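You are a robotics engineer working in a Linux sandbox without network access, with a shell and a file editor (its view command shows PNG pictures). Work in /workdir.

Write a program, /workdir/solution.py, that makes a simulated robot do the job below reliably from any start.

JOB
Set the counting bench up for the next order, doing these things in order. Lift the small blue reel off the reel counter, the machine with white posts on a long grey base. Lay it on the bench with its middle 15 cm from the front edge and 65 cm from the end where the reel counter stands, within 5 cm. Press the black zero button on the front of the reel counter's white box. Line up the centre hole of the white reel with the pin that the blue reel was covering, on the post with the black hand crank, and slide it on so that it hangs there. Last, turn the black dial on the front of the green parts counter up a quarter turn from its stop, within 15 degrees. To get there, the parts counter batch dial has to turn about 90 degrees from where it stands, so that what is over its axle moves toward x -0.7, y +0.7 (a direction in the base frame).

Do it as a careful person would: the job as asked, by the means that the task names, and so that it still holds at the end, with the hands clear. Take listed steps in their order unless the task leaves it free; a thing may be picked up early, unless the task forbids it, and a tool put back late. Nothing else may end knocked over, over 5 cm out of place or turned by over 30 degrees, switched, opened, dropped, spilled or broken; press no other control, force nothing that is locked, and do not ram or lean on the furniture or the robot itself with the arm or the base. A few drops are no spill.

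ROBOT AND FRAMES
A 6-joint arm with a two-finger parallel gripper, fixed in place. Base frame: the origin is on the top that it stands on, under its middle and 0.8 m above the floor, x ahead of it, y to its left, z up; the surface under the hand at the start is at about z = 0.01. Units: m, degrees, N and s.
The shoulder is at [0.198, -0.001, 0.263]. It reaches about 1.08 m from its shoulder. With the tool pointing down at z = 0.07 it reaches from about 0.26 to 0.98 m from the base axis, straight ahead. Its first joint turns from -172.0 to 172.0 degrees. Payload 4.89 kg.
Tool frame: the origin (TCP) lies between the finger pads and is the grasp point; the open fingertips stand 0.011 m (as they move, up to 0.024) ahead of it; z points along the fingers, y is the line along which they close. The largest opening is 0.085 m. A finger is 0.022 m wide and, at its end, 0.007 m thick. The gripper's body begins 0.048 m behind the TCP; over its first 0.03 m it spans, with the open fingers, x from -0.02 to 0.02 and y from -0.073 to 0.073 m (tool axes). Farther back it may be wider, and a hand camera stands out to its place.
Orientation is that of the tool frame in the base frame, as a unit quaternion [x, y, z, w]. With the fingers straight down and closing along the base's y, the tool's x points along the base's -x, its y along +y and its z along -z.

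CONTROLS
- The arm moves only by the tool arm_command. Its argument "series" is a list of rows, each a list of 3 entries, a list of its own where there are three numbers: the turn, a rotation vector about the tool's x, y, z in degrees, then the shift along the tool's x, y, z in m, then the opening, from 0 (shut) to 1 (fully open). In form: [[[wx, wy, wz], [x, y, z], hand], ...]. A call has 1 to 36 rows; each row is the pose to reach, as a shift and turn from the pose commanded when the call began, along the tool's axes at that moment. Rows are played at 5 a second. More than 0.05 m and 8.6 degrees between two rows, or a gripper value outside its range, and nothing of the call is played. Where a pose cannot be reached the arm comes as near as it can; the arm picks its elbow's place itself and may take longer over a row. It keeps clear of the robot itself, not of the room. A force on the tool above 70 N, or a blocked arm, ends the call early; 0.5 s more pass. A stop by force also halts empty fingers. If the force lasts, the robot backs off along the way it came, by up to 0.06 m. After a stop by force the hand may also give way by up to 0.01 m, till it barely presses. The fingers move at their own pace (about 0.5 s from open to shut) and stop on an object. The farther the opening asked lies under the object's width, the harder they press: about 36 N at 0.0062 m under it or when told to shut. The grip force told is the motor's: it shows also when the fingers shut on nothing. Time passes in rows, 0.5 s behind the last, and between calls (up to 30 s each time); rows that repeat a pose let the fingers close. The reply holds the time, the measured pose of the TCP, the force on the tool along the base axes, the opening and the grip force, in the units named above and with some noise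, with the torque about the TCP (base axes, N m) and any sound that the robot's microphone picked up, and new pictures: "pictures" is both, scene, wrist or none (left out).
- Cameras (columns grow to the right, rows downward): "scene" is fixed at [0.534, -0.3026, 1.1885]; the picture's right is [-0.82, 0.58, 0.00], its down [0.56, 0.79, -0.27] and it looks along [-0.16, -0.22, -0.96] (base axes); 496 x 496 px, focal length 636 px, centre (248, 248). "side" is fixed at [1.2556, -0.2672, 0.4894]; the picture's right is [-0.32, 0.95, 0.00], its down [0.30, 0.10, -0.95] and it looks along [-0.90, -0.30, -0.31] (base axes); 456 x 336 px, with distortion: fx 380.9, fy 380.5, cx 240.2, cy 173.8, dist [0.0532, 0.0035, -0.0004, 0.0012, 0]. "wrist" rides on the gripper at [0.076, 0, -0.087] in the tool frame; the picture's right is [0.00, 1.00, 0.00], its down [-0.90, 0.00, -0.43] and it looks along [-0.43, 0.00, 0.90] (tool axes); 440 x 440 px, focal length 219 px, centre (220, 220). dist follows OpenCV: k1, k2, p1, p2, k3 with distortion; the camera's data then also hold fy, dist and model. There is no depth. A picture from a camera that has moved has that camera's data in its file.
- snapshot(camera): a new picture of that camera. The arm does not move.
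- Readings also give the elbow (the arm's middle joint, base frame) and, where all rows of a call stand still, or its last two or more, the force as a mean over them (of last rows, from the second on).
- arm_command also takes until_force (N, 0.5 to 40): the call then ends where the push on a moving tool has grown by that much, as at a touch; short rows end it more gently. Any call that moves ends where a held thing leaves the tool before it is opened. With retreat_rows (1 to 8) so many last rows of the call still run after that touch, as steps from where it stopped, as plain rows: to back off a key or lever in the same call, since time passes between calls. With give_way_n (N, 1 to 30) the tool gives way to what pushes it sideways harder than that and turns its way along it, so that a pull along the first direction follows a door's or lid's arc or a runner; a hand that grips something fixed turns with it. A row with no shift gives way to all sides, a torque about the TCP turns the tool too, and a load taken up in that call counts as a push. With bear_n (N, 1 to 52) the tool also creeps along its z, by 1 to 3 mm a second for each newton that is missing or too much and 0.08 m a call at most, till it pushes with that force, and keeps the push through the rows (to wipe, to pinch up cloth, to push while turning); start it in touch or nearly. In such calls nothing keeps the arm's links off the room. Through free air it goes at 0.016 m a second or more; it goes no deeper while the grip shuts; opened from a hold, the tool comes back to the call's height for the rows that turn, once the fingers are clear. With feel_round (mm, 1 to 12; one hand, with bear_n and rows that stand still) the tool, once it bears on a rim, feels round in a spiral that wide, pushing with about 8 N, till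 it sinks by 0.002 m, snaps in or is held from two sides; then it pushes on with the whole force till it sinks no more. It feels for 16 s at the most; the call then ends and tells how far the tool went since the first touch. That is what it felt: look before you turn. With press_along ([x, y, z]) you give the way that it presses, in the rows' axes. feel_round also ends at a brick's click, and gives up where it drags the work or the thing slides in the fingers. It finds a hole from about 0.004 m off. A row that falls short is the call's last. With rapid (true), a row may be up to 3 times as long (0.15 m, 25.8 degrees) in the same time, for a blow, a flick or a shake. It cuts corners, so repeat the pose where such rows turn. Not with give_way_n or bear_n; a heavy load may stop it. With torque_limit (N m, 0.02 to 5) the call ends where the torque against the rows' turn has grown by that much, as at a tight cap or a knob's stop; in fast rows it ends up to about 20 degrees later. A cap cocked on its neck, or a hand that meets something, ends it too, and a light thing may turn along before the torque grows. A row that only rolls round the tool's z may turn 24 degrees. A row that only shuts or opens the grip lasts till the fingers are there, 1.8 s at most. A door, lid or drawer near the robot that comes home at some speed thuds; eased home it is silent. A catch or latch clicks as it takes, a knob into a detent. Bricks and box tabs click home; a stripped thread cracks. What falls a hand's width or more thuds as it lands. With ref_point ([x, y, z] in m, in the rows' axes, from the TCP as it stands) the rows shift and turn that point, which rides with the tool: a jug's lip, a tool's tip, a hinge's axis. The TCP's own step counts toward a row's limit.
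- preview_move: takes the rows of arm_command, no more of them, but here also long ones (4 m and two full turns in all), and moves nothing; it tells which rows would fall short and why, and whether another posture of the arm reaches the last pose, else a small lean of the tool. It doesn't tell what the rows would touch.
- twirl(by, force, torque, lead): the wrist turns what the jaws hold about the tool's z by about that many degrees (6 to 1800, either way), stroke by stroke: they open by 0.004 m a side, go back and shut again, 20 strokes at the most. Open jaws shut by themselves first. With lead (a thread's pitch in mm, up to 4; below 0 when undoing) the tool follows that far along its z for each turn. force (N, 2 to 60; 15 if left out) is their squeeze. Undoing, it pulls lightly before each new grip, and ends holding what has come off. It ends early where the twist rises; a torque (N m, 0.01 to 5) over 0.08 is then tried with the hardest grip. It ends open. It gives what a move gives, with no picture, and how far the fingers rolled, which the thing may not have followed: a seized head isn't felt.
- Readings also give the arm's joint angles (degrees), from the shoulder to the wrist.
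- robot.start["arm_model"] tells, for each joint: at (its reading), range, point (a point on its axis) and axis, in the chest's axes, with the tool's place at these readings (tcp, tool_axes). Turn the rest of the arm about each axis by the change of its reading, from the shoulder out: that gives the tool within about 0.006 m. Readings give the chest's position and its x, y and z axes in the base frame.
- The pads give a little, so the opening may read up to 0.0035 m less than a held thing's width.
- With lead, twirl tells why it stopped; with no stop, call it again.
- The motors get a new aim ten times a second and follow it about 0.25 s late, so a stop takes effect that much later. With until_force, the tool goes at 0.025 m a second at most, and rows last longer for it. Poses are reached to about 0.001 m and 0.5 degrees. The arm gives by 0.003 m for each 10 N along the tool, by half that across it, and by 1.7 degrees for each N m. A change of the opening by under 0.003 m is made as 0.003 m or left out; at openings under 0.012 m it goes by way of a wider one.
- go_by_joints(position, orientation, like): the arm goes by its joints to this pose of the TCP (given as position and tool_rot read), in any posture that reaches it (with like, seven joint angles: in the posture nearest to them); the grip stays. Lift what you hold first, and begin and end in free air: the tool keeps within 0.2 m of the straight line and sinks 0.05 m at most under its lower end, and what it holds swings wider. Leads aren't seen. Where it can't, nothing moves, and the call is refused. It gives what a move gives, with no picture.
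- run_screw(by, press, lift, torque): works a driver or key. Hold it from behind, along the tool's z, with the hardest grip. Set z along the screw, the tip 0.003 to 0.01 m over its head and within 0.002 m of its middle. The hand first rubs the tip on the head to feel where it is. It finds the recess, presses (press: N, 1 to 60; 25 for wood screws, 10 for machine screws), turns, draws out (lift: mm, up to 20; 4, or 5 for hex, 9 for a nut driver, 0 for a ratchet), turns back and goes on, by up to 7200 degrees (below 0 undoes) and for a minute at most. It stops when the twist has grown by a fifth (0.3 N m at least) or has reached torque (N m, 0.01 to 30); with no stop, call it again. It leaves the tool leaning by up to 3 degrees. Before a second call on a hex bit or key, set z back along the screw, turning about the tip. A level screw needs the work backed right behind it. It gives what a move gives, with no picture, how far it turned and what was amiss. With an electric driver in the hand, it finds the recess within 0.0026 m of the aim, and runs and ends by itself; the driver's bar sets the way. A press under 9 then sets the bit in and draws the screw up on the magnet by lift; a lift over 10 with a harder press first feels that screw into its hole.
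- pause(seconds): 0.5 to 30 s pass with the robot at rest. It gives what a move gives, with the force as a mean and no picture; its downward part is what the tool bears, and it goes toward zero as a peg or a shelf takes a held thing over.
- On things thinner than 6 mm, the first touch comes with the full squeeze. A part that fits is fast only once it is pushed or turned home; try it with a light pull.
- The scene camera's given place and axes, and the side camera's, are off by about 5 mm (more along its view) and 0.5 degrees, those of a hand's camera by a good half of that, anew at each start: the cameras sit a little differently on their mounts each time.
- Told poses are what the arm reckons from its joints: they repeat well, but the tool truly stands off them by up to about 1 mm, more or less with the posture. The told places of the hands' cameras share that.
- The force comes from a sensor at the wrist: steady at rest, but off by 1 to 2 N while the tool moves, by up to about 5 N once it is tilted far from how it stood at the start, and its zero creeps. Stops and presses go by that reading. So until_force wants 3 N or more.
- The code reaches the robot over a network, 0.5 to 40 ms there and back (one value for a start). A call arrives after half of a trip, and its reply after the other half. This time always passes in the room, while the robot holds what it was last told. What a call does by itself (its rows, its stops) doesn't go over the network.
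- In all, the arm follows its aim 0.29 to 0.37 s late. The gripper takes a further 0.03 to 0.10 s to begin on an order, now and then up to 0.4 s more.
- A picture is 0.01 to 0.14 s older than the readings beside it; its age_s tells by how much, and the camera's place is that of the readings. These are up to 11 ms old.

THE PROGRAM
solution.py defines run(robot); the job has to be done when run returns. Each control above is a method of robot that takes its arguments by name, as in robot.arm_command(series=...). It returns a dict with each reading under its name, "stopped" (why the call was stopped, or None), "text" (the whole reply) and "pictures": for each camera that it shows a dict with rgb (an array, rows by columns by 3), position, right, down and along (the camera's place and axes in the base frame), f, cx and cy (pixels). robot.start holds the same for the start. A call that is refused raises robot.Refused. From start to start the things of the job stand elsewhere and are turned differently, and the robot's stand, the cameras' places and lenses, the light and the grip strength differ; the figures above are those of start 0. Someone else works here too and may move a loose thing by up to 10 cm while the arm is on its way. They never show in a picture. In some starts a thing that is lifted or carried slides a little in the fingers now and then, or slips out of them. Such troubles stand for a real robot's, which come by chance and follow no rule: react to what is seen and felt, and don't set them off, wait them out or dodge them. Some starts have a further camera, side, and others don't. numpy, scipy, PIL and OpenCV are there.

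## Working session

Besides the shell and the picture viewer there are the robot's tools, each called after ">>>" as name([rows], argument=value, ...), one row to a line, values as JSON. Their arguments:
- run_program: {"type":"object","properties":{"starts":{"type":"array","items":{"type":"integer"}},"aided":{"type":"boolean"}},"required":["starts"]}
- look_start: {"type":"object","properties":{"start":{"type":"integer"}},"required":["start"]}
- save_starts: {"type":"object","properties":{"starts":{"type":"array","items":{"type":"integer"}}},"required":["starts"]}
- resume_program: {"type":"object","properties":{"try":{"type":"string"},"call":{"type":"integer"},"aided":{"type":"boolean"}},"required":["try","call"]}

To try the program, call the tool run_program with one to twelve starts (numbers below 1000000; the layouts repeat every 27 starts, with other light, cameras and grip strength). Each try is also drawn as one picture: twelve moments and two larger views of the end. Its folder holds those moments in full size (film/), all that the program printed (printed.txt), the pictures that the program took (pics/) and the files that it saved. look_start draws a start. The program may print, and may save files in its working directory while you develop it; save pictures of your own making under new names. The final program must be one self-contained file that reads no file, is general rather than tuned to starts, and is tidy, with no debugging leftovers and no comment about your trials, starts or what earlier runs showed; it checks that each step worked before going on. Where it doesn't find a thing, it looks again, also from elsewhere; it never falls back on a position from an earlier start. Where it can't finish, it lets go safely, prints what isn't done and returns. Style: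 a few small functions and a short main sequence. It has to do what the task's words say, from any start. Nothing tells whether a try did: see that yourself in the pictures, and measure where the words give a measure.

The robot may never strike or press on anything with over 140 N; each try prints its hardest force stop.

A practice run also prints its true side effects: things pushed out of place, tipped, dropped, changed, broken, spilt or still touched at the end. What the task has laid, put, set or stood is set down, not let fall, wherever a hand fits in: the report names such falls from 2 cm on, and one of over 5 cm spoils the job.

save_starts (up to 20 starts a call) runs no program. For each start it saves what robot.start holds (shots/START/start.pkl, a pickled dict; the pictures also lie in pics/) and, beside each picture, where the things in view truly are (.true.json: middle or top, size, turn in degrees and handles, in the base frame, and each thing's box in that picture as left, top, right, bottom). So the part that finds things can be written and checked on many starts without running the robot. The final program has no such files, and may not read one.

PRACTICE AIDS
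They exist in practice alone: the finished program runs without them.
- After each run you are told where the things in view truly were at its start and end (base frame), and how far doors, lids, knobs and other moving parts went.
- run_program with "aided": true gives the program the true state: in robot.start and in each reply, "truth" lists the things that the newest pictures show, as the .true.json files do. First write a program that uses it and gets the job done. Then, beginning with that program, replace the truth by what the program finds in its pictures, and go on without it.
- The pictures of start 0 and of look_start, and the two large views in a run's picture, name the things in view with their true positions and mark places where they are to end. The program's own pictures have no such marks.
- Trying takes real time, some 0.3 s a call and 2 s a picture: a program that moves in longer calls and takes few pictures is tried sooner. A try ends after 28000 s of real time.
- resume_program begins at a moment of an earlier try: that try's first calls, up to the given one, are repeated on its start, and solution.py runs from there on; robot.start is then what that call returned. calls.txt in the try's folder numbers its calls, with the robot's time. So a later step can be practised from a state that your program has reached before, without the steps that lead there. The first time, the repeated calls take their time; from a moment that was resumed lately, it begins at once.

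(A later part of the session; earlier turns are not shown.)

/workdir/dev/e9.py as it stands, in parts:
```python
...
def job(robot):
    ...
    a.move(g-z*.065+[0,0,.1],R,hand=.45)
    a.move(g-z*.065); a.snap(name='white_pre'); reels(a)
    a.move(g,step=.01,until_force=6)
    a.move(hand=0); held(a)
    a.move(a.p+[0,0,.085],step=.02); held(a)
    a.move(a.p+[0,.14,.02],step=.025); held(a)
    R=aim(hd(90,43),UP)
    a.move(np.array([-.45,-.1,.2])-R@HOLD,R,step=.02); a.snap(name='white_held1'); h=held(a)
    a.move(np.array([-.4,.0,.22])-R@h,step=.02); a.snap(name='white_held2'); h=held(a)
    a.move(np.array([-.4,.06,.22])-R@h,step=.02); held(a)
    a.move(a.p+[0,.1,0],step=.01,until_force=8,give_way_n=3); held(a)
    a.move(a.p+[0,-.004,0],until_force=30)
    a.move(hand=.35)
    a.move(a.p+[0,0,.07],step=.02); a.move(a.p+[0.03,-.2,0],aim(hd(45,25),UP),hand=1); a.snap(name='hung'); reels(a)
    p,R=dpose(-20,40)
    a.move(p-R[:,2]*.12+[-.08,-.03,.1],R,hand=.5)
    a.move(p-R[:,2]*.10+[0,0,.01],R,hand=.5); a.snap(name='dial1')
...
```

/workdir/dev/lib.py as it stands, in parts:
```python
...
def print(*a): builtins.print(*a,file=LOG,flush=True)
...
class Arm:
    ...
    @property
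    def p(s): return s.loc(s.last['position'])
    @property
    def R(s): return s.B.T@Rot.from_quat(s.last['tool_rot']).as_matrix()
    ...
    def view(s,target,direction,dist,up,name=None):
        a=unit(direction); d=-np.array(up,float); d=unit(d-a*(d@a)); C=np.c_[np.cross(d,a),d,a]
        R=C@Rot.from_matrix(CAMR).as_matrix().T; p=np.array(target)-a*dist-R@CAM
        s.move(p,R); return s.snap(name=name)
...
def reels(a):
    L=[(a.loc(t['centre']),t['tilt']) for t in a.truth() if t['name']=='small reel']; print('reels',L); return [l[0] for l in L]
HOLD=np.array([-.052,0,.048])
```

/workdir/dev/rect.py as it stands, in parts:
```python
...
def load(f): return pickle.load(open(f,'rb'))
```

View /tmp/g.png

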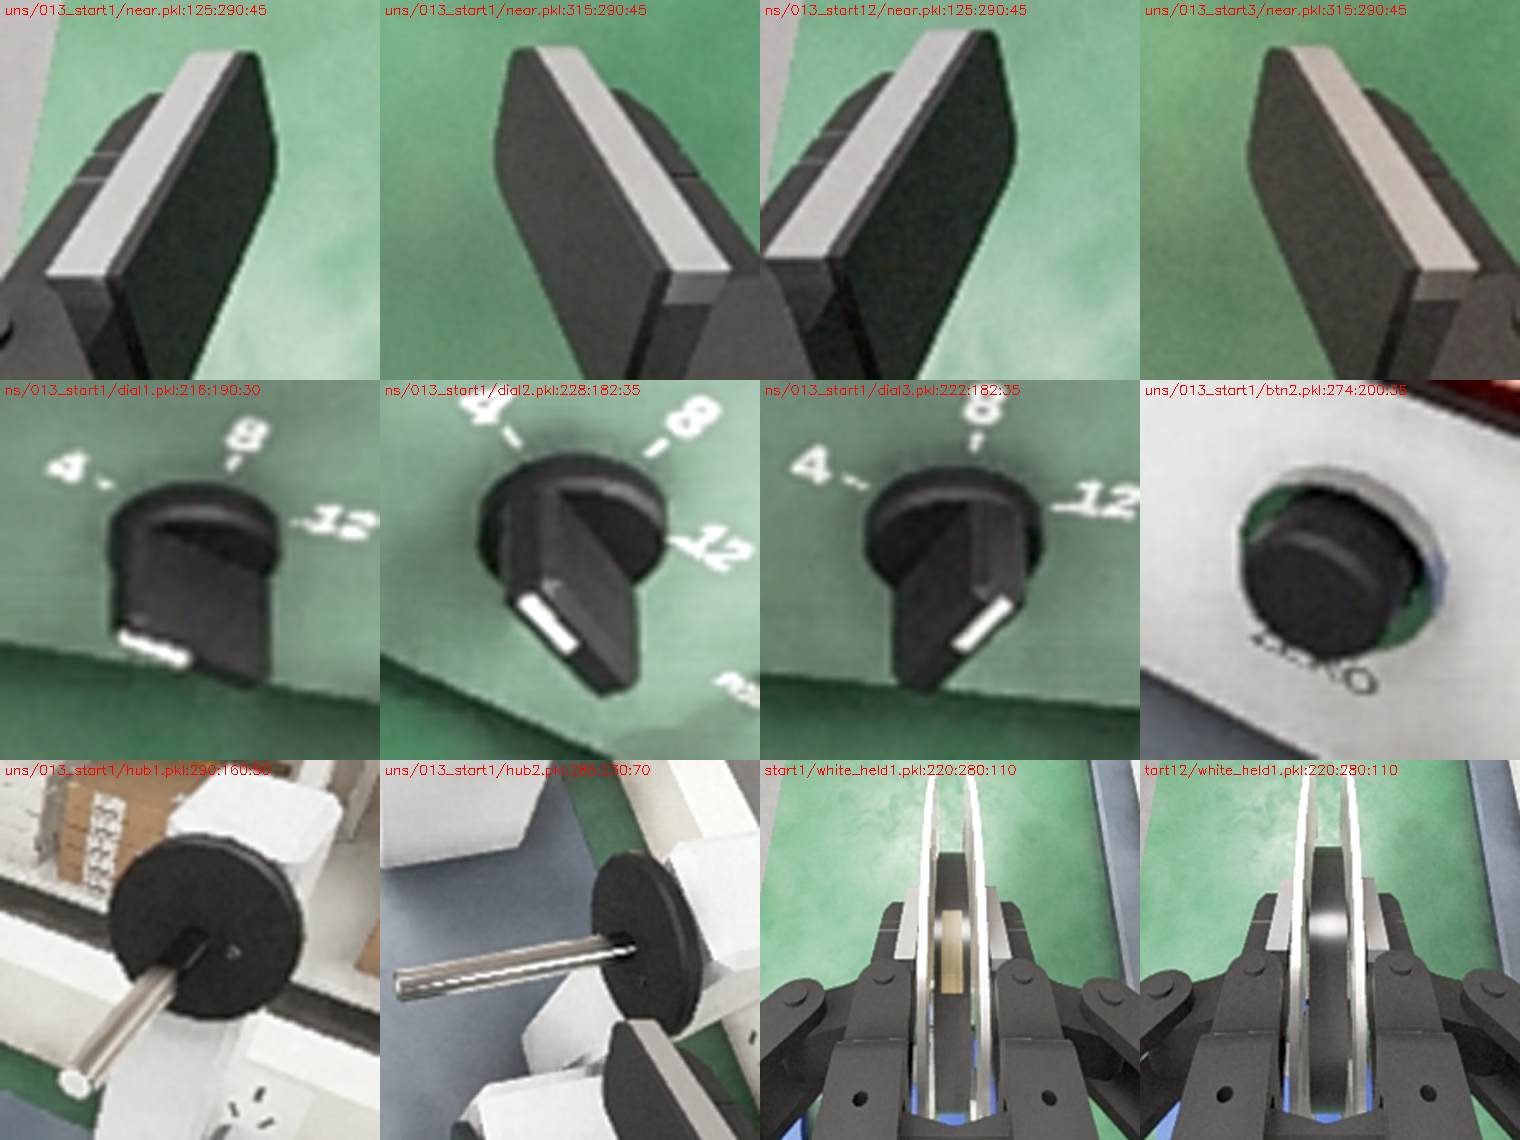

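```bash
cd /workdir && cat > dev/vis.py <<'E'
import numpy as np, cv2, pickle, copy
from scipy.optimize import least_squares
from scipy.ndimage import map_coordinates, gaussian_filter1d
from scipy.spatial.transform import Rotation as Rot
np.set_printoptions(precision=4,suppress=True,linewidth=160)
U,V,UP=np.eye(3)
def unit(v): v=np.asarray(v,float); return v/np.linalg.norm(v)
class View:
    def __init__(s,f):
        D=pickle.load(open(f,'rb')); pic=D['pic']; s.D=D; s.name=f
        s.rgb=pic['rgb'].astype(np.float32); B,o=D['B'],D['o']
        s.eye0=s.eye=B.T@(np.array(pic['position'])-o); s.axes0=s.axes=B.T@np.c_[pic['right'],pic['down'],pic['along']]
        s.f=pic['f']; s.c=np.array([pic['cx'],pic['cy']])-.5; s.p=D['p']; s.R=D['R']
    def mount(s,m):
        s.eye=s.eye0+s.axes0@m[:3]; s.axes=s.axes0@Rot.from_rotvec(m[3:6] if len(m)>3 else [0,0,0]).as_matrix(); return s
    def project(s,P):
        d=(P-s.eye)@s.axes; return s.c+s.f*d[...,:2]/d[...,2:]
    def ray(s,px):
        px=np.asarray(px,float); return np.concatenate([(px-s.c)/s.f,np.ones(px.shape[:-1]+(1,))],-1)@s.axes.T
    def truth(s,name):
        t=s.D['truth']; t=t['things'] if isinstance(t,dict) else t
        return [x for x in t if name in x['name']]
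    def loc(s,p): return s.D['B'].T@(np.array(p)-s.D['o'])
def circle(c,n,r,count=72):
    a=unit(np.cross(n,U)); b=np.cross(unit(n),a); t=np.linspace(0,2*np.pi,count,endpoint=False)[:,None]
    return c+r*(np.cos(t)*a+np.sin(t)*b)
def cylinder(c,n,r,h): return np.r_[circle(c,n,r),circle(c+unit(n)*h,n,r)]
def edges(view,shade,points,reach):
    px=view.project(points); hull=cv2.convexHull(px.astype(np.float32),returnPoints=False)[:,0]; hull=np.r_[hull,hull[0]]
    run=np.r_[0,np.cumsum(np.linalg.norm(np.diff(px[hull],axis=0),axis=1))]
    at=np.interp(np.linspace(0,run[-1],120,endpoint=False),run,np.arange(len(hull)))
    i,j,t=hull[at.astype(int)],hull[at.astype(int)+1],(at%1)[:,None]
    d=px[j]-px[i]; out=d[:,::-1]*[1,-1]/np.linalg.norm(d,axis=1)[:,None]
    q=px[i]*(1-t)+px[j]*t
    s=np.arange(-reach-2,reach+2.01,.25); probe=q[:,None]+out[:,None]*s[:,None]
    prof=map_coordinates(shade,[probe[...,1],probe[...,0]],order=1,cval=np.nan)
    drop=np.nan_to_num(-gaussian_filter1d(prof,3,order=1,axis=1,mode='nearest')*4)
    k=(drop*np.exp(-.5*(s/reach)**2*.5))[:,8:-8].argmax(1)+8
    r=np.arange(len(k))[:,None]; w=np.clip(drop[r,k[:,None]+np.arange(-4,5)],0,None)**3+1e-9
    off=(w*s[k[:,None]+np.arange(-4,5)]).sum(1)/w.sum(1)
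    good=drop[r[:,0],k]>4
    found=q+out*off[:,None]
    def miss(points):
        p=view.project(points); return ((p[i]*(1-t)+p[j]*t-found)*out).sum(1)[good]
    miss.found=found[good]
    return miss
def fit(shape,x,views,shade,reaches=(12,6,3,2)):
    x=np.array(x,float); shades=[shade(v.rgb) for v in views]
    for reach in reaches:
        ms=[edges(v,s,shape(x),reach) for v,s in zip(views,shades)]
        sol=least_squares(lambda x:np.concatenate([m(shape(x)) for m in ms]),x,loss='cauchy',f_scale=reach/4,x_scale='jac'); x=sol.x
    return x,np.sum(np.abs(sol.fun)<1)/(120*len(views))
blue=lambda c:c@[-.6,-.4,1]
white=lambda c:c@[.6,0,.4]
dark=lambda c:-c.mean(2)
def draw(view,points,half=None,sz=380,found=None):
    px=view.project(points); c=(px.min(0)+px.max(0))/2; h=half or np.ptp(px,axis=0).max()*.7; k=sz/2/h
    M=np.array([[k,0,sz/2-c[0]*k],[0,k,sz/2-c[1]*k]]); im=cv2.warpAffine((255*(view.rgb[:,:,::-1]/255)**.75).astype(np.uint8),M,(sz,sz),flags=cv2.INTER_CUBIC)
    H=cv2.convexHull(px.astype(np.float32))[:,0]
    cv2.polylines(im,[((H@M[:,:2].T+M[:,2])*16).astype(np.int32)],True,(0,0,255),1,cv2.LINE_AA,4)
    if found is not None:
        for p in found@M[:,:2].T+M[:,2]: cv2.circle(im,tuple(int(a) for a in p),1,(0,255,255),-1)
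    cv2.putText(im,view.name[-26:],(4,14),0,0.45,(0,0,255),1); return im
def sheet(ims,cols,f='/tmp/g.png'):
    ims=list(ims)
    while len(ims)%cols: ims.append(np.zeros_like(ims[0]))
    cv2.imwrite(f,np.vstack([np.hstack(ims[i:i+cols]) for i in range(0,len(ims),cols)]))
E
cat > dev/b1.py <<'E'
import sys; sys.path.insert(0,'dev')
from vis import *
out={}
for st in [1,12,3,24,17]:
    L=lambda *n:[View(f'runs/013_start{st}/{k}.pkl') for k in n]
    vb=L('blue1','blue2'); vw=L('near','blue1','bdrag_pre0','bdrag_post','hub2','wdrag_pre0'); vh=L('hub1','hub2','white_held2'); vg=L('bdrag_post')
    T=[vw[0].loc(t['centre']) for t in vb[0].truth('small reel')]; tb=max(T,key=lambda c:c[2]); tw=min(T,key=lambda c:c[2])
    nb=lambda x:unit([x[3],x[4],1])
    sb=lambda x:cylinder(x[:3]-nb(x)*.0085,nb(x),x[5],.017)
    sw=lambda x:circle(x[:3],UP,x[3])
    sh=lambda x:cylinder(x[:3],V,x[3],x[4])
    groups=[(sb,vb,blue,np.r_[tb,0,-.344,.089]),(sw,vw,white,np.r_[tw[:2],.017,.089]),(sh,vh,dark,np.r_[-.4,.162,.22,.03,.008])]
    x=np.concatenate([np.zeros(6)]+[g[3] for g in groups]); cut=np.cumsum([6]+[len(g[3]) for g in groups])
    for reach in (10,5,3,2,2):
        ms=[]
        for k,(sp,vs,shd,_) in enumerate(groups):
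            for v in vs: ms.append((k,v,edges(v.mount(x[:6]),shd(v.rgb),sp(x[cut[k]:cut[k+1]]),reach)))
        def res(x):
            P=[g[0](x[cut[k]:cut[k+1]]) for k,g in enumerate(groups)]
            return np.concatenate([(v.mount(x[:6]),m(P[k]))[1] for k,v,m in ms]+[x[3:6]/.005])
        s=least_squares(res,x,loss='cauchy',f_scale=reach/4,x_scale='jac'); x=s.x
    print(st,'mount mm',x[:3]*1e3,'deg',np.degrees(x[3:6]),'med',np.median(abs(s.fun)))
    print('  blue',x[6:12],'true',tb); print('  white',x[12:16],'true',tw); print('  hub',x[16:])
    out[st]=x[:6]
    if st==12: sheet([draw(v,groups[k][0](x[cut[k]:cut[k+1]]),found=m.found) for k,v,m in ms],4)
pickle.dump(out,open('/tmp/mounts.pkl','wb'))
E
python3 dev/b1.py
```

```text
1 mount mm [ 0.1428 -0.8882  1.5677] deg [-0.3333 -0.0506  0.2759] med 0.17939535320333472
  blue [-0.3988  0.1195  0.2435 -0.008  -0.3574  0.0883] true [-0.3995  0.1195  0.244 ]
  white [-0.5653 -0.1273  0.0149  0.0896] true [-0.5657 -0.1287  0.009 ]
  hub [-0.3994  0.1638  0.218   0.0292  0.0049]
12 mount mm [ 0.5881 -4.0886  5.0097] deg [-1.5467 -0.2486  0.4369] med 0.4910091121021363
  blue [-0.3996  0.1174  0.2449 -0.0213 -0.3299  0.0877] true [-0.3995  0.1195  0.244 ]
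  white [-0.5952 -0.0353  0.0018  0.0955] true [-0.5911 -0.0339  0.009 ]
  hub [-0.401   0.1614  0.2188  0.029   0.0058]
3 mount mm [-2.563  -9.1195  1.4382] deg [-1.6845  0.1353  0.3446] med 0.484250706667664
  blue [-0.4018  0.117   0.2457 -0.0308 -0.3317  0.0873] true [-0.4002  0.1188  0.244 ]
  white [-0.5943 -0.1426  0.0024  0.0949] true [-0.589  -0.1407  0.009 ]
  hub [-0.4034  0.1604  0.2205  0.0289  0.005 ]
24 mount mm [ 4.8099 -4.6988  2.4838] deg [-1.4184 -0.5335  0.2588] med 0.4941605434532872
  blue [-0.4011  0.1189  0.2444 -0.0165 -0.3297  0.0879] true [-0.4002  0.1188  0.244 ]
  white [-0.5836 -0.0314  0.0024  0.0954] true [-0.5791 -0.0304  0.009 ]
  hub [-0.4026  0.1635  0.2172  0.0291  0.0062]
17 mount mm [ 0.4032 -5.1757 -1.5029] deg [-1.4545 -0.2304  0.2929] med 0.5144105576777998
  blue [-0.4002  0.1169  0.2462 -0.0179 -0.3289  0.0877] true [-0.3995  0.1195  0.244 ]
  white [-0.5838 -0.0398  0.004   0.0952] true [-0.5798 -0.0382  0.009 ]
  hub [-0.4018  0.1609  0.2198  0.0291  0.0059]
```

View /tmp/g.png

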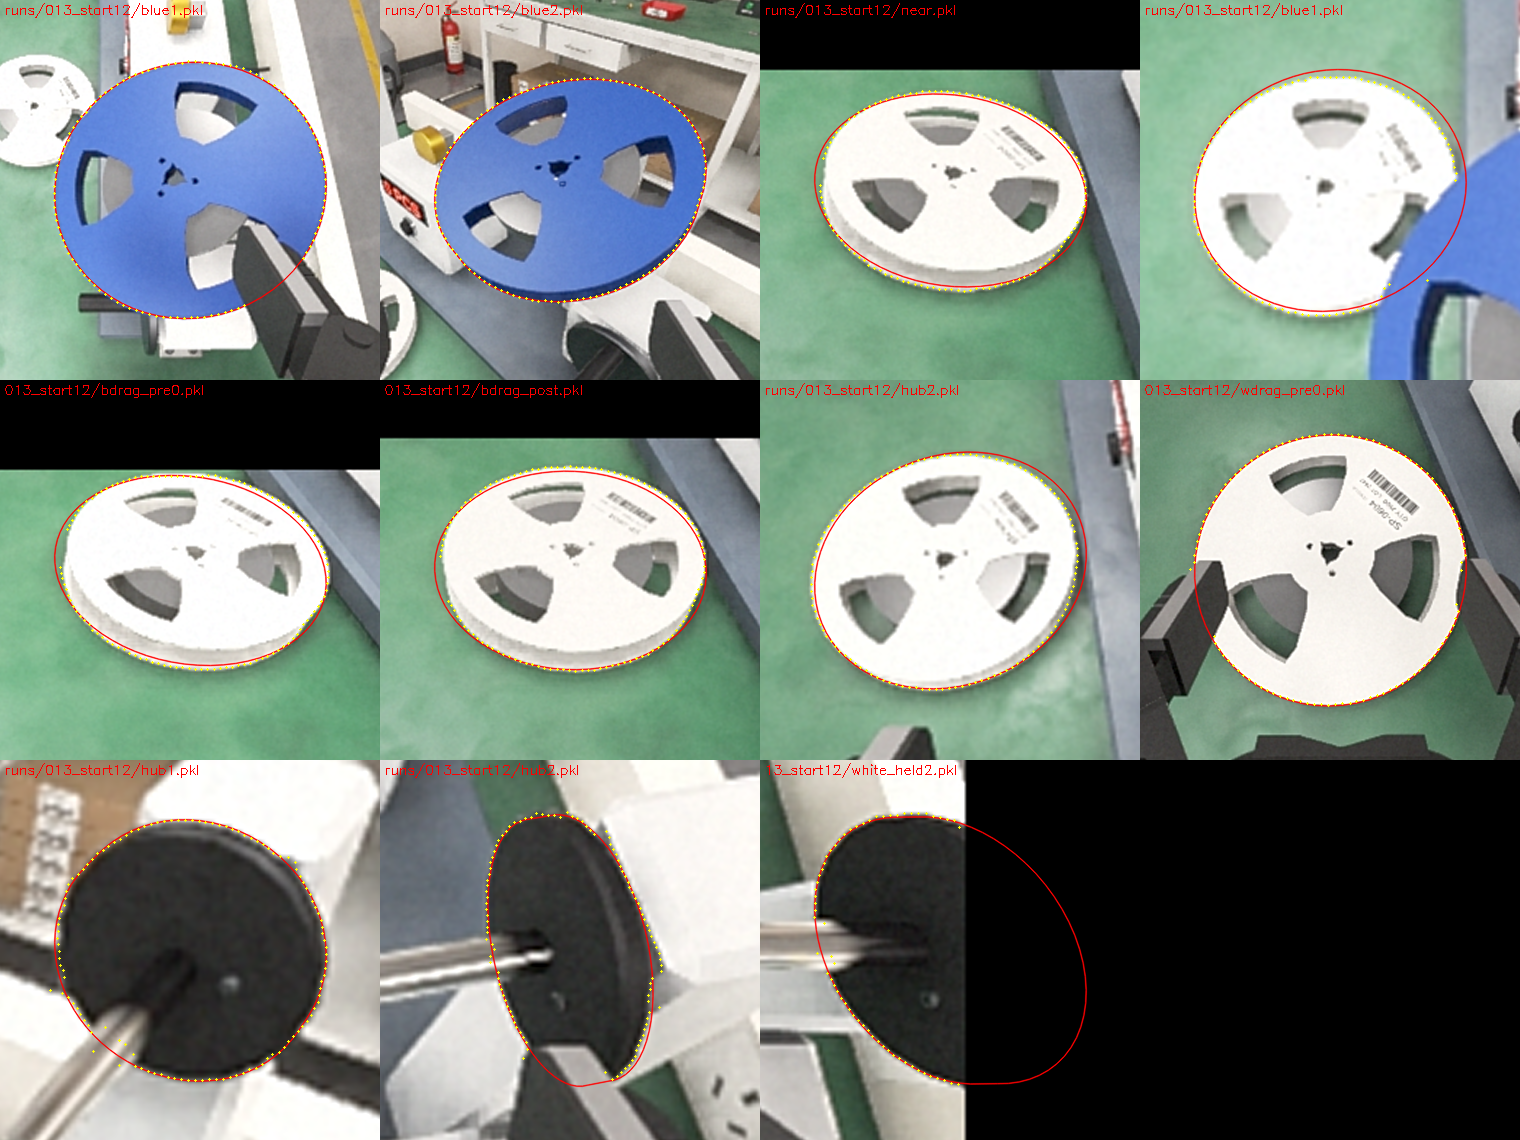

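```bash
cd /workdir && sed -i 's/^white=.*/white=lambda c:c@[.7,-.4,.5]/' dev/vis.py && sed -i 's/sw=lambda x:circle(x\[:3\],UP,x\[3\])/sw=lambda x:cylinder(x[:3],UP,x[3],-.017)/' dev/b1.py && python3 dev/b1.py
```

```text
1 mount mm [-0.0748 -0.8576  0.5664] deg [-0.2425 -0.0548  0.267 ] med 0.15607371832039668
  blue [-0.3989  0.1193  0.2442 -0.0065 -0.3594  0.0884] true [-0.3995  0.1195  0.244 ]
  white [-0.5652 -0.1276  0.0169  0.0892] true [-0.5657 -0.1287  0.009 ]
  hub [-0.3993  0.1636  0.2189  0.0292  0.005 ]
12 mount mm [0.7256 2.5147 4.683 ] deg [-0.3453  0.0736  0.2213] med 0.1827781625762494
  blue [-0.3988  0.1188  0.2433 -0.0084 -0.3555  0.0886] true [-0.3995  0.1195  0.244 ]
  white [-0.5907 -0.034   0.016   0.0892] true [-0.5911 -0.0339  0.009 ]
  hub [-0.3987  0.1623  0.2188  0.0291  0.005 ]
3 mount mm [-0.0878 -1.4338 -1.0486] deg [-0.2313 -0.0564  0.126 ] med 0.17902047111188663
  blue [-0.4007  0.1186  0.2446 -0.0082 -0.3582  0.0886] true [-0.4002  0.1188  0.244 ]
  white [-0.5896 -0.1415  0.0179  0.0891] true [-0.589  -0.1407  0.009 ]
  hub [-0.4008  0.1621  0.2204  0.0291  0.0049]
24 mount mm [ 1.6558 -0.0768 -1.2814] deg [-0.116   0.1509  0.0685] med 0.17730436540307526
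  blue [-0.4013  0.1187  0.2469 -0.0054 -0.3612  0.0889] true [-0.4002  0.1188  0.244 ]
  white [-0.5807 -0.0311  0.0201  0.0893] true [-0.5791 -0.0304  0.009 ]
  hub [-0.401   0.1621  0.2223  0.029   0.0053]
17 mount mm [-0.827   1.2896 -2.2905] deg [-0.1747  0.2979  0.0301] med 0.17358347818232495
  blue [-0.3997  0.118   0.2454 -0.0065 -0.3574  0.0885] true [-0.3995  0.1195  0.244 ]
  white [-0.58   -0.0388  0.018   0.0892] true [-0.5798 -0.0382  0.009 ]
  hub [-0.3998  0.1611  0.2212  0.0291  0.005 ]
```

```bash
cd /workdir && cat > dev/b2.py <<'E'
import sys; sys.path.insert(0,'dev')
from vis import *
from itertools import product
S=[1,12,3,24,17]
nb=lambda x:unit([x[3],x[4],1])
sb=lambda x:cylinder(x[:3]-nb(x)*.0085,nb(x),x[5],.017)
sw=lambda x:cylinder(np.r_[x[:2],.017],UP,x[2],-.017)
sh=lambda x:cylinder(x[:3],V,x[3],.005)
def pad(g,side,v): return v.p+np.array(list(product([-g[0],g[0]],[side*g[1],side*(g[1]+g[2])],[g[3]-.0375,g[3]])))@v.R.T
for st in S:
    L=lambda *n:[View(f'runs/013_start{st}/{k}.pkl') for k in n]
    vb=L('blue1','blue2'); vw=L('near','over','blue1','bdrag_pre0','bdrag_post','hub2','wdrag_pre0'); vh=L('hub1','hub2','white_held2')
    T=[vw[0].loc(t['centre']) for t in vb[0].truth('small reel')]; tb=max(T,key=lambda c:c[2]); tw=min(T,key=lambda c:c[2])
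    groups=[(sb,vb,blue,np.r_[tb,0,-.344,.089]),(sw,vw,white,np.r_[tw[:2],.089]),(sh,vh,dark,np.r_[-.4,.162,.22,.03])]
    x=np.concatenate([np.zeros(6)]+[g[3] for g in groups]); cut=np.cumsum([6]+[len(g[3]) for g in groups])
    for reach in (10,5,3,2,2):
        ms=[]
        for k,(sp,vs,shd,_) in enumerate(groups):
            for v in vs: ms.append((k,v,edges(v.mount(x[:6]),shd(v.rgb),sp(x[cut[k]:cut[k+1]]),reach)))
        def res(x):
            P=[g[0](x[cut[k]:cut[k+1]]) for k,g in enumerate(groups)]
            return np.concatenate([(v.mount(x[:6]),m(P[k]))[1] for k,v,m in ms]+[x[3:6]/.005])
        s=least_squares(res,x,loss='cauchy',f_scale=reach/4,x_scale='jac'); x=s.x
    print(st,'mount mm',x[:3]*1e3,'deg',np.degrees(x[3:6]),'med %.2f'%np.median(abs(s.fun)),'blue',(x[6:9]-tb)*1e3,'white',(x[12:14]-tw[:2])*1e3,'hub',x[15:18])
    v=L('near')[0].mount(x[:6]); g=np.array([.011,.0425,.0015,.011])
    for reach in (10,5,3,2,2):
        ms=[edges(v,dark(v.rgb),pad(g,sd,v),reach) for sd in(-1,1)]
        s=least_squares(lambda g:np.concatenate([m(pad(g,sd,v)) for m,sd in zip(ms,(-1,1))]),g,loss='cauchy',f_scale=reach/4,x_scale='jac'); g=s.x
    print('    pad',g*1e3,'med %.2f'%np.median(abs(s.fun)),v.D['opening'])
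    if st==1: ims=[]
    ims+=[draw(v,pad(g,sd,v),found=m.found,sz=300) for m,sd in zip(ms,(-1,1))]
sheet(ims,5)
E
python3 dev/b2.py
```

```text
1 mount mm [-0.0998 -0.8863  0.4321] deg [-0.2427 -0.0494  0.2675] med 0.16 blue [ 0.6514 -0.1752  0.2153] white [0.4595 1.0707] hub [-0.3993  0.1636  0.219 ]
    pad [10.9809 42.2652  1.1228 10.044 ] med 0.31 0.0851
12 mount mm [0.6522 2.2349 3.7514] deg [-0.3252  0.0492  0.2227] med 0.20 blue [ 0.6541 -0.8147 -0.0833] white [ 0.3376 -0.2662] hub [-0.3987  0.1622  0.2196]
    pad [10.9946 42.9692  0.3349 10.4962] med 0.58 0.0852
3 mount mm [ 0.1375 -1.1014 -0.3128] deg [-0.2377 -0.0638  0.1214] med 0.18 blue [-0.4057 -0.0675 -0.0058] white [-0.4796 -0.6687] hub [-0.4007  0.1622  0.2197]
    pad [ 8.2772 41.4436  4.4192  9.3434] med 0.09 0.0851
24 mount mm [2.4821 1.0746 1.3637] deg [-0.1441  0.1352  0.0549] med 0.18 blue [-0.6121  0.5792  0.6936] white [-1.2044 -0.0452] hub [-0.4008  0.1628  0.2197]
    pad [10.9513 42.8997  1.2564 12.1207] med 0.37 0.0851
17 mount mm [-0.4787  1.7169 -1.449 ] deg [-0.1729  0.2784  0.026 ] med 0.17 blue [-0.0804 -1.287   0.6396] white [-0.0451 -0.3687] hub [-0.3997  0.1613  0.2203]
    pad [ 8.9729 42.2835  3.702   9.7671] med 1.02 0.0851
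```

View /tmp/g.png

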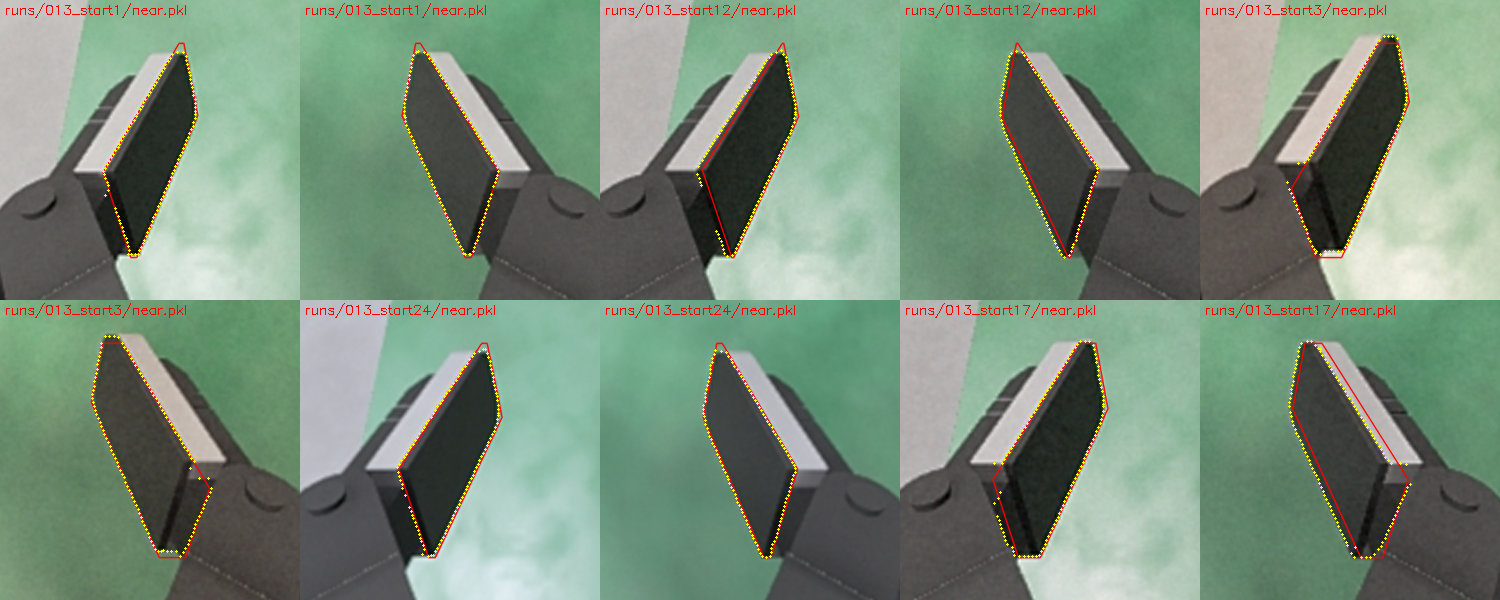

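```bash
cd /workdir && cat > dev/b3.py <<'E'
import sys; sys.path.insert(0,'dev')
from vis import *
from itertools import product
S=[1,12,3,24,17]
nb=lambda x:unit([x[3],x[4],1])
sb=lambda x:cylinder(x[:3]-nb(x)*.0085,nb(x),.0887,.017)
sw=lambda x:cylinder(np.r_[x[:2],.017],UP,.089,-.017)
sh=lambda x:cylinder(x[:3],V,.029,.005)
def pad(g,side,v): return v.p+np.array(list(product([-g[0],g[0]],[side*g[1],side*(g[1]+g[2])],[g[4],g[3]])))@v.R.T
G=np.array([.011,.0425,.0013,.0105,-.0265])
if len(sys.argv)>1: G=np.array(sys.argv[1:6],float)/1e3
for st in S:
    L=lambda *n:[View(f'runs/013_start{st}/{k}.pkl') for k in n]
    for nm in('over','near'):
      v=L(nm)[0]; m=np.zeros(3)
      for reach in (14,7,3,2):
        ms=[edges(v.mount(m),dark(v.rgb),pad(G,sd,v),reach) for sd in(-1,1)]
        s=least_squares(lambda m:(v.mount(m),np.concatenate([e(pad(G,sd,v)) for e,sd in zip(ms,(-1,1))]))[1],m,loss='cauchy',f_scale=reach/4,x_scale='jac'); m=s.x
      print(st,nm,'pad mount',m*1e3,'med %.2f'%np.median(abs(s.fun)),np.mean(abs(s.fun)<1).round(2))
    for tag,mm in(('raw',np.zeros(3)),('cal',m)):
        M=lambda *n:[v.mount(mm) for v in L(*n)]
        T=[v.loc(t['centre']) for t in M('blue1')[0].truth('small reel')]; tb=max(T,key=lambda c:c[2]); tw=min(T,key=lambda c:c[2])
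        xb,qb=fit(sb,np.r_[tb,0,-.344],M('blue1','blue2'),blue)
        w=M('wdrag_post'); tw=min([v.loc(t['centre']) for t in w[0].truth('small reel')],key=lambda c:c[0])
        xw,qw=fit(sw,tw[:2],w,white)
        xh,qh=fit(sh,[-.4,.162,.22],M('hub1','hub2'),dark)
        print('    ',tag,'blue',((xb[:3]-tb)*1e3).round(1),xb[3:].round(3),'%.2f'%qb,'white',((xw-tw[:2])*1e3).round(1),'%.2f'%qw,'hub',((xh-[-.4,.162,.22])*1e3).round(1),'%.2f'%qh)
E
python3 dev/b3.py
```

```text
1 over pad mount [-0.6866 -0.9719  0.1862] med 0.10 0.97
1 near pad mount [-0.5922 -1.0955  0.255 ] med 0.09 0.96
     raw blue [0.3 0.2 0.4] [-0.004 -0.368] 0.96 white [1.1 0.6] 0.82 hub [ 0.8  1.7 -0. ] 0.82
     cal blue [-0.7 -0.3  1.2] [-0.012 -0.37 ] 0.96 white [-0.1  0.4] 0.82 hub [-0.   0.8  1.2] 0.83
12 over pad mount [1.0863 2.2716 4.2354] med 0.08 0.97
12 near pad mount [1.0803 2.5274 3.9157] med 0.09 0.96
     raw blue [-1.  -1.7  4.6] [ 0.003 -0.371] 0.90 white [-0.1 -0.1] 0.27 hub [ 0.2 -1.   5.7] 0.80
     cal blue [-0.3 -0.7  0.6] [-0.006 -0.368] 0.96 white [0.1 0.2] 0.82 hub [ 0.8 -0.   1.1] 0.82
3 over pad mount [-0.3213 -2.3066  3.4682] med 0.08 0.88
3 near pad mount [-0.1078 -2.1511  3.5511] med 0.09 0.87
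     raw blue [-0.7  0.1 -0.3] [-0.009 -0.364] 0.95 white [-0.2 -0.1] 0.82 hub [-0.7  0.2 -0.2] 0.85
     cal blue [-3.4  0.7 -0.2] [-0.027 -0.358] 0.72 white [-3.7 -0.3] 0.41 hub [-2.4 -0.8  0.6] 0.72
24 over pad mount [2.994  1.9721 0.9279] med 0.11 0.96
24 near pad mount [2.8866 2.1153 0.9967] med 0.17 0.96
     raw blue [-2.5 -2.4  3.3] [-0.018 -0.355] 0.91 white [-1.8 -3. ] 0.38 hub [-3.1 -2.2  2.7] 0.75
     cal blue [-0.4  0.3  0.5] [-0.002 -0.359] 0.95 white [ 0.1 -0.7] 0.81 hub [-0.7  0.9 -0.6] 0.84
17 over pad mount [0.9581 0.0637 2.5673] med 0.16 0.77
17 near pad mount [0.7872 0.0806 2.8492] med 0.15 0.78
     raw blue [-2.8 -1.7  1.8] [-0.022 -0.358] 0.75 white [-3.  -0.9] 0.82 hub [-1.4 -2.   2.3] 0.77
     cal blue [-3.4 -0.4  0.3] [-0.027 -0.351] 0.68 white [-4.2  0.4] 0.34 hub [-1.5 -1.5  0.8] 0.68
```

```bash
cd /workdir && cat > dev/b4.py <<'E'
import sys; sys.path.insert(0,'dev')
from vis import *
from itertools import product
def pad(g,side,v): return v.p+np.array(list(product([-g[0],g[0]],[side*g[1],side*(g[1]+g[2])],[g[4],g[3]])))@v.R.T
G=np.array([.011,.0425,.0013,.0105,-.0265]); ims=[]
for st in [1,3,17]:
    v=View(f'runs/013_start{st}/near.pkl'); R=[]
    for m0 in product([0],[-.003,0,.003],[-.003,0,.003]):
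      m=np.array(m0)
      for reach in (10,5,3,2):
        ms=[edges(v.mount(m),dark(v.rgb),pad(G,sd,v),reach) for sd in(-1,1)]
        s=least_squares(lambda m:(v.mount(m),np.concatenate([e(pad(G,sd,v)) for e,sd in zip(ms,(-1,1))]))[1],m,loss='cauchy',f_scale=reach/4,x_scale='jac'); m=s.x
      print(st,m0,m*1e3,'med %.2f'%np.median(abs(s.fun)),np.sum(abs(s.fun)<1)/240); R.append((np.sum(abs(s.fun)<1),m,ms))
    for _,m,ms in (max(R,key=lambda r:r[0]),min(R,key=lambda r:r[0])):
        ims+=[draw(v.mount(m),pad(G,sd,v),found=e.found,sz=380) for e,sd in zip(ms,(-1,1))]
sheet(ims,4)
E
python3 dev/b4.py
```

```text
1 (0, -0.003, -0.003) [-0.5923 -1.0953  0.2551] med 0.09 0.9166666666666666
1 (0, -0.003, 0) [-0.5924 -1.0953  0.2551] med 0.09 0.9166666666666666
1 (0, -0.003, 0.003) [-0.6341 -3.3217  4.9445] med 0.08 0.675
1 (0, 0, -0.003) [-0.5923 -1.0954  0.255 ] med 0.09 0.9166666666666666
1 (0, 0, 0) [-0.5924 -1.0953  0.255 ] med 0.09 0.9166666666666666
1 (0, 0, 0.003) [-0.5924 -1.0954  0.2547] med 0.09 0.9166666666666666
1 (0, 0.003, -0.003) [-0.5923 -1.0954  0.2546] med 0.09 0.9166666666666666
1 (0, 0.003, 0) [-0.5923 -1.0955  0.2546] med 0.09 0.9166666666666666
1 (0, 0.003, 0.003) [-0.5924 -1.0954  0.2547] med 0.09 0.9166666666666666
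3 (0, -0.003, -0.003) [-0.102   0.0342 -1.044 ] med 0.09 0.9375
3 (0, -0.003, 0) [-0.1069 -2.1507  3.5521] med 0.09 0.675
3 (0, -0.003, 0.003) [-0.1076 -2.1509  3.5511] med 0.09 0.675
3 (0, 0, -0.003) [-0.102   0.0343 -1.044 ] med 0.09 0.9375
3 (0, 0, 0) [-0.102   0.0341 -1.044 ] med 0.09 0.9375
3 (0, 0, 0.003) [-0.107  -2.1509  3.5519] med 0.09 0.675
3 (0, 0.003, -0.003) [-0.1019  0.0343 -1.0438] med 0.09 0.9375
3 (0, 0.003, 0) [-0.1019  0.0342 -1.0437] med 0.09 0.9375
3 (0, 0.003, 0.003) [-0.102   0.0341 -1.0439] med 0.09 0.9375
17 (0, -0.003, -0.003) [0.7872 0.0793 2.8466] med 0.15 0.6458333333333334
17 (0, -0.003, 0) [0.7864 0.0898 2.8235] med 0.15 0.6416666666666667
17 (0, -0.003, 0.003) [0.7872 0.0794 2.8468] med 0.15 0.6458333333333334
17 (0, 0, -0.003) [ 0.794   2.106  -1.3945] med 0.12 0.9208333333333333
17 (0, 0, 0) [0.7863 0.0897 2.8235] med 0.15 0.6416666666666667
17 (0, 0, 0.003) [0.7872 0.0794 2.8467] med 0.15 0.6458333333333334
17 (0, 0.003, -0.003) [ 0.794   2.106  -1.3947] med 0.12 0.9208333333333333
17 (0, 0.003, 0) [ 0.7939  2.1063 -1.395 ] med 0.12 0.9208333333333333
17 (0, 0.003, 0.003) [0.7872 0.0792 2.8465] med 0.15 0.6458333333333334
```

View /tmp/g.png

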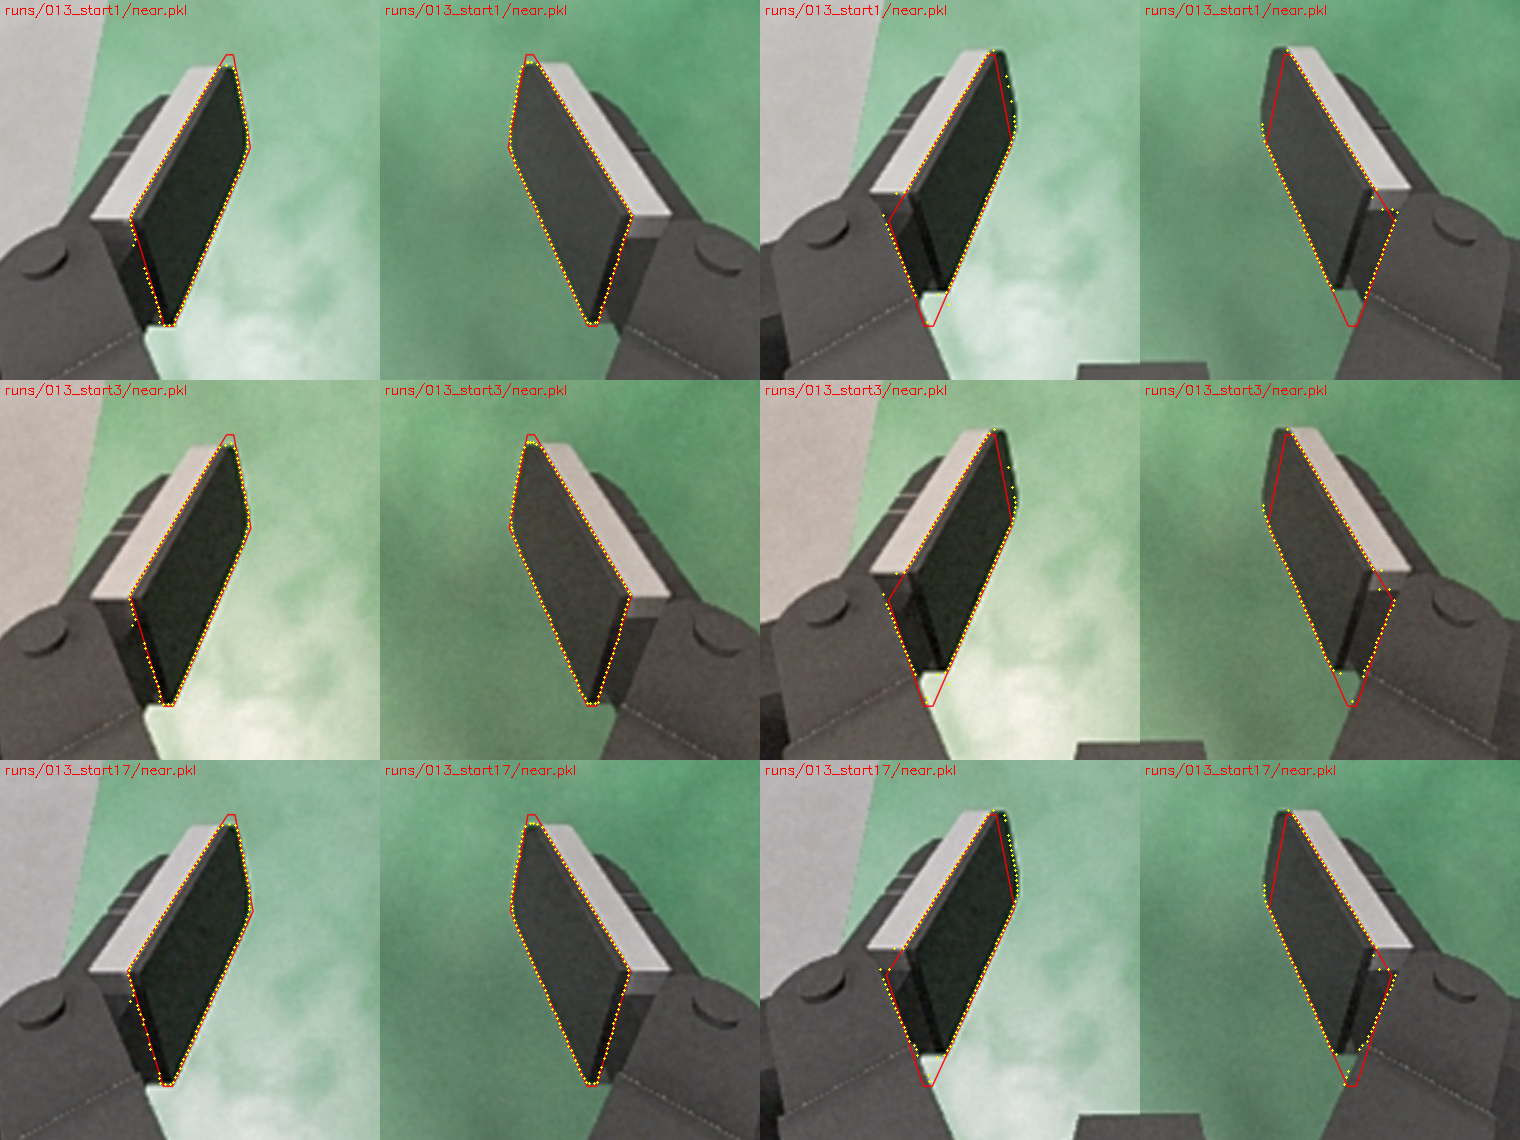

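```bash
cd /workdir && cat >> dev/vis.py <<'E'
from itertools import product
def box(xs,ys,zs): return np.array(list(product(xs,ys,zs)))
def fitp(shape,x,views,shade,reaches=(10,5,3,2)):
    x=np.array(x,float); shades=[shade(v.rgb) for v in views]
    for reach in reaches:
        ms=[[edges(v,s,part,reach) for part in shape(x)] for v,s in zip(views,shades)]
        sol=least_squares(lambda x:(lambda P:np.concatenate([m(p) for row in ms for m,p in zip(row,P)]))(shape(x)),x,loss='cauchy',f_scale=reach/4,x_scale='jac'); x=sol.x
    fitp.ms=ms
    return x,np.sum(np.abs(sol.fun)<1)/(120*len(views)*len(ms[0]))
def calib(v):
    v.mount(np.zeros(3))
    pads=lambda x:[v.p+(box([-.011,.011],[s*.0425,s*.0438],[-.0265,.0105])+x)@v.R.T for s in(-1,1)]
    x,q=max((fitp(pads,[0,0,z],[v],dark) for z in(-.006,-.003,0,.003,.006)),key=lambda r:r[1])
    return -v.axes0.T@v.R@x,q
def drawp(view,parts,ms,sz=380):
    px=view.project(np.concatenate(parts)); c=(px.min(0)+px.max(0))/2; h=np.ptp(px,axis=0).max()*.7; k=sz/2/h
    M=np.array([[k,0,sz/2-c[0]*k],[0,k,sz/2-c[1]*k]]); im=cv2.warpAffine((255*(view.rgb[:,:,::-1]/255)**.75).astype(np.uint8),M,(sz,sz),flags=cv2.INTER_CUBIC)
    for P,m in zip(parts,ms):
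        H=cv2.convexHull(view.project(P).astype(np.float32))[:,0]
        cv2.polylines(im,[((H@M[:,:2].T+M[:,2])*16).astype(np.int32)],True,(0,0,255),1,cv2.LINE_AA,4)
        for p in m.found@M[:,:2].T+M[:,2]: cv2.circle(im,tuple(int(a) for a in p),1,(0,255,255),-1)
    cv2.putText(im,view.name[-26:],(4,14),0,0.45,(0,0,255),1); return im
E
cat > dev/b5.py <<'E'
import sys; sys.path.insert(0,'dev')
from vis import *
S=[1,12,3,24,17]; ims=[]; MM={}
def dial(x):
    c=x[:3]; R=Rot.from_rotvec(V*x[3]).as_matrix()
    return [cylinder(c,V,x[4],-x[5]),c+box([-.0045,.0045],[-x[5],-x[6]],[-x[7],x[7]])@R.T]
def button(x): return [cylinder(x[:3],V,x[3],x[4])]
for st in S:
    m,q=calib(View(f'runs/013_start{st}/near.pkl')); MM[st]=m
    M=lambda *n:[View(f'runs/013_start{st}/{k}.pkl').mount(m) for k in n]
    vs=M('dial1','dial2')
    x,q=fitp(dial,[-.045,.07,.065,np.radians(-70),.015,.005,.03,.014],vs,dark,(8,5,3,2,2)); print(st,'dial',x[:3],np.degrees(x[3]).round(1),x[4:],q)
    if st in(1,12): ims+=[drawp(v,dial(x),ms) for v,ms in zip(vs,fitp.ms)]
    vs=M('btn1','btn2')
    x,q=fitp(button,[-.62,.088,.07,.011,.01],vs,dark,(8,5,3,2,2)); print(st,'button',x,q)
    if st in(1,12): ims+=[drawp(v,button(x),ms) for v,ms in zip(vs,fitp.ms)]
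pickle.dump(MM,open('/tmp/mounts.pkl','wb'))
sheet(ims,4)
E
python3 dev/b5.py
```

```text
1 dial [-0.045   0.069   0.0646] -68.3 [0.0147 0.0045 0.0232 0.0139] 0.6270833333333333
1 button [-0.619   0.0921  0.0723  0.0139  0.002 ] 0.8166666666666667
12 dial [-0.0439  0.0682  0.0645] -63.9 [0.0149 0.0038 0.0211 0.0174] 0.55625
12 button [-0.6183  0.0871  0.0725  0.0104  0.0104] 0.9708333333333333
3 dial [-0.045   0.0683  0.0639] -68.4 [0.0149 0.0043 0.0233 0.0141] 0.6375
3 button [-0.6198  0.0913  0.0714  0.0138  0.0026] 0.8583333333333333
24 dial [-0.0456  0.0672  0.0649] -62.3 [0.0146 0.0044 0.0208 0.0176] 0.5625
24 button [-0.6193  0.0867  0.0724  0.0105  0.0097] 0.8916666666666667
17 dial [-0.045   0.0678  0.0648] -68.6 [0.0147 0.0037 0.0231 0.0138] 0.6354166666666666
17 button [-0.6186  0.086   0.0739  0.0104  0.0099] 0.8541666666666666
```

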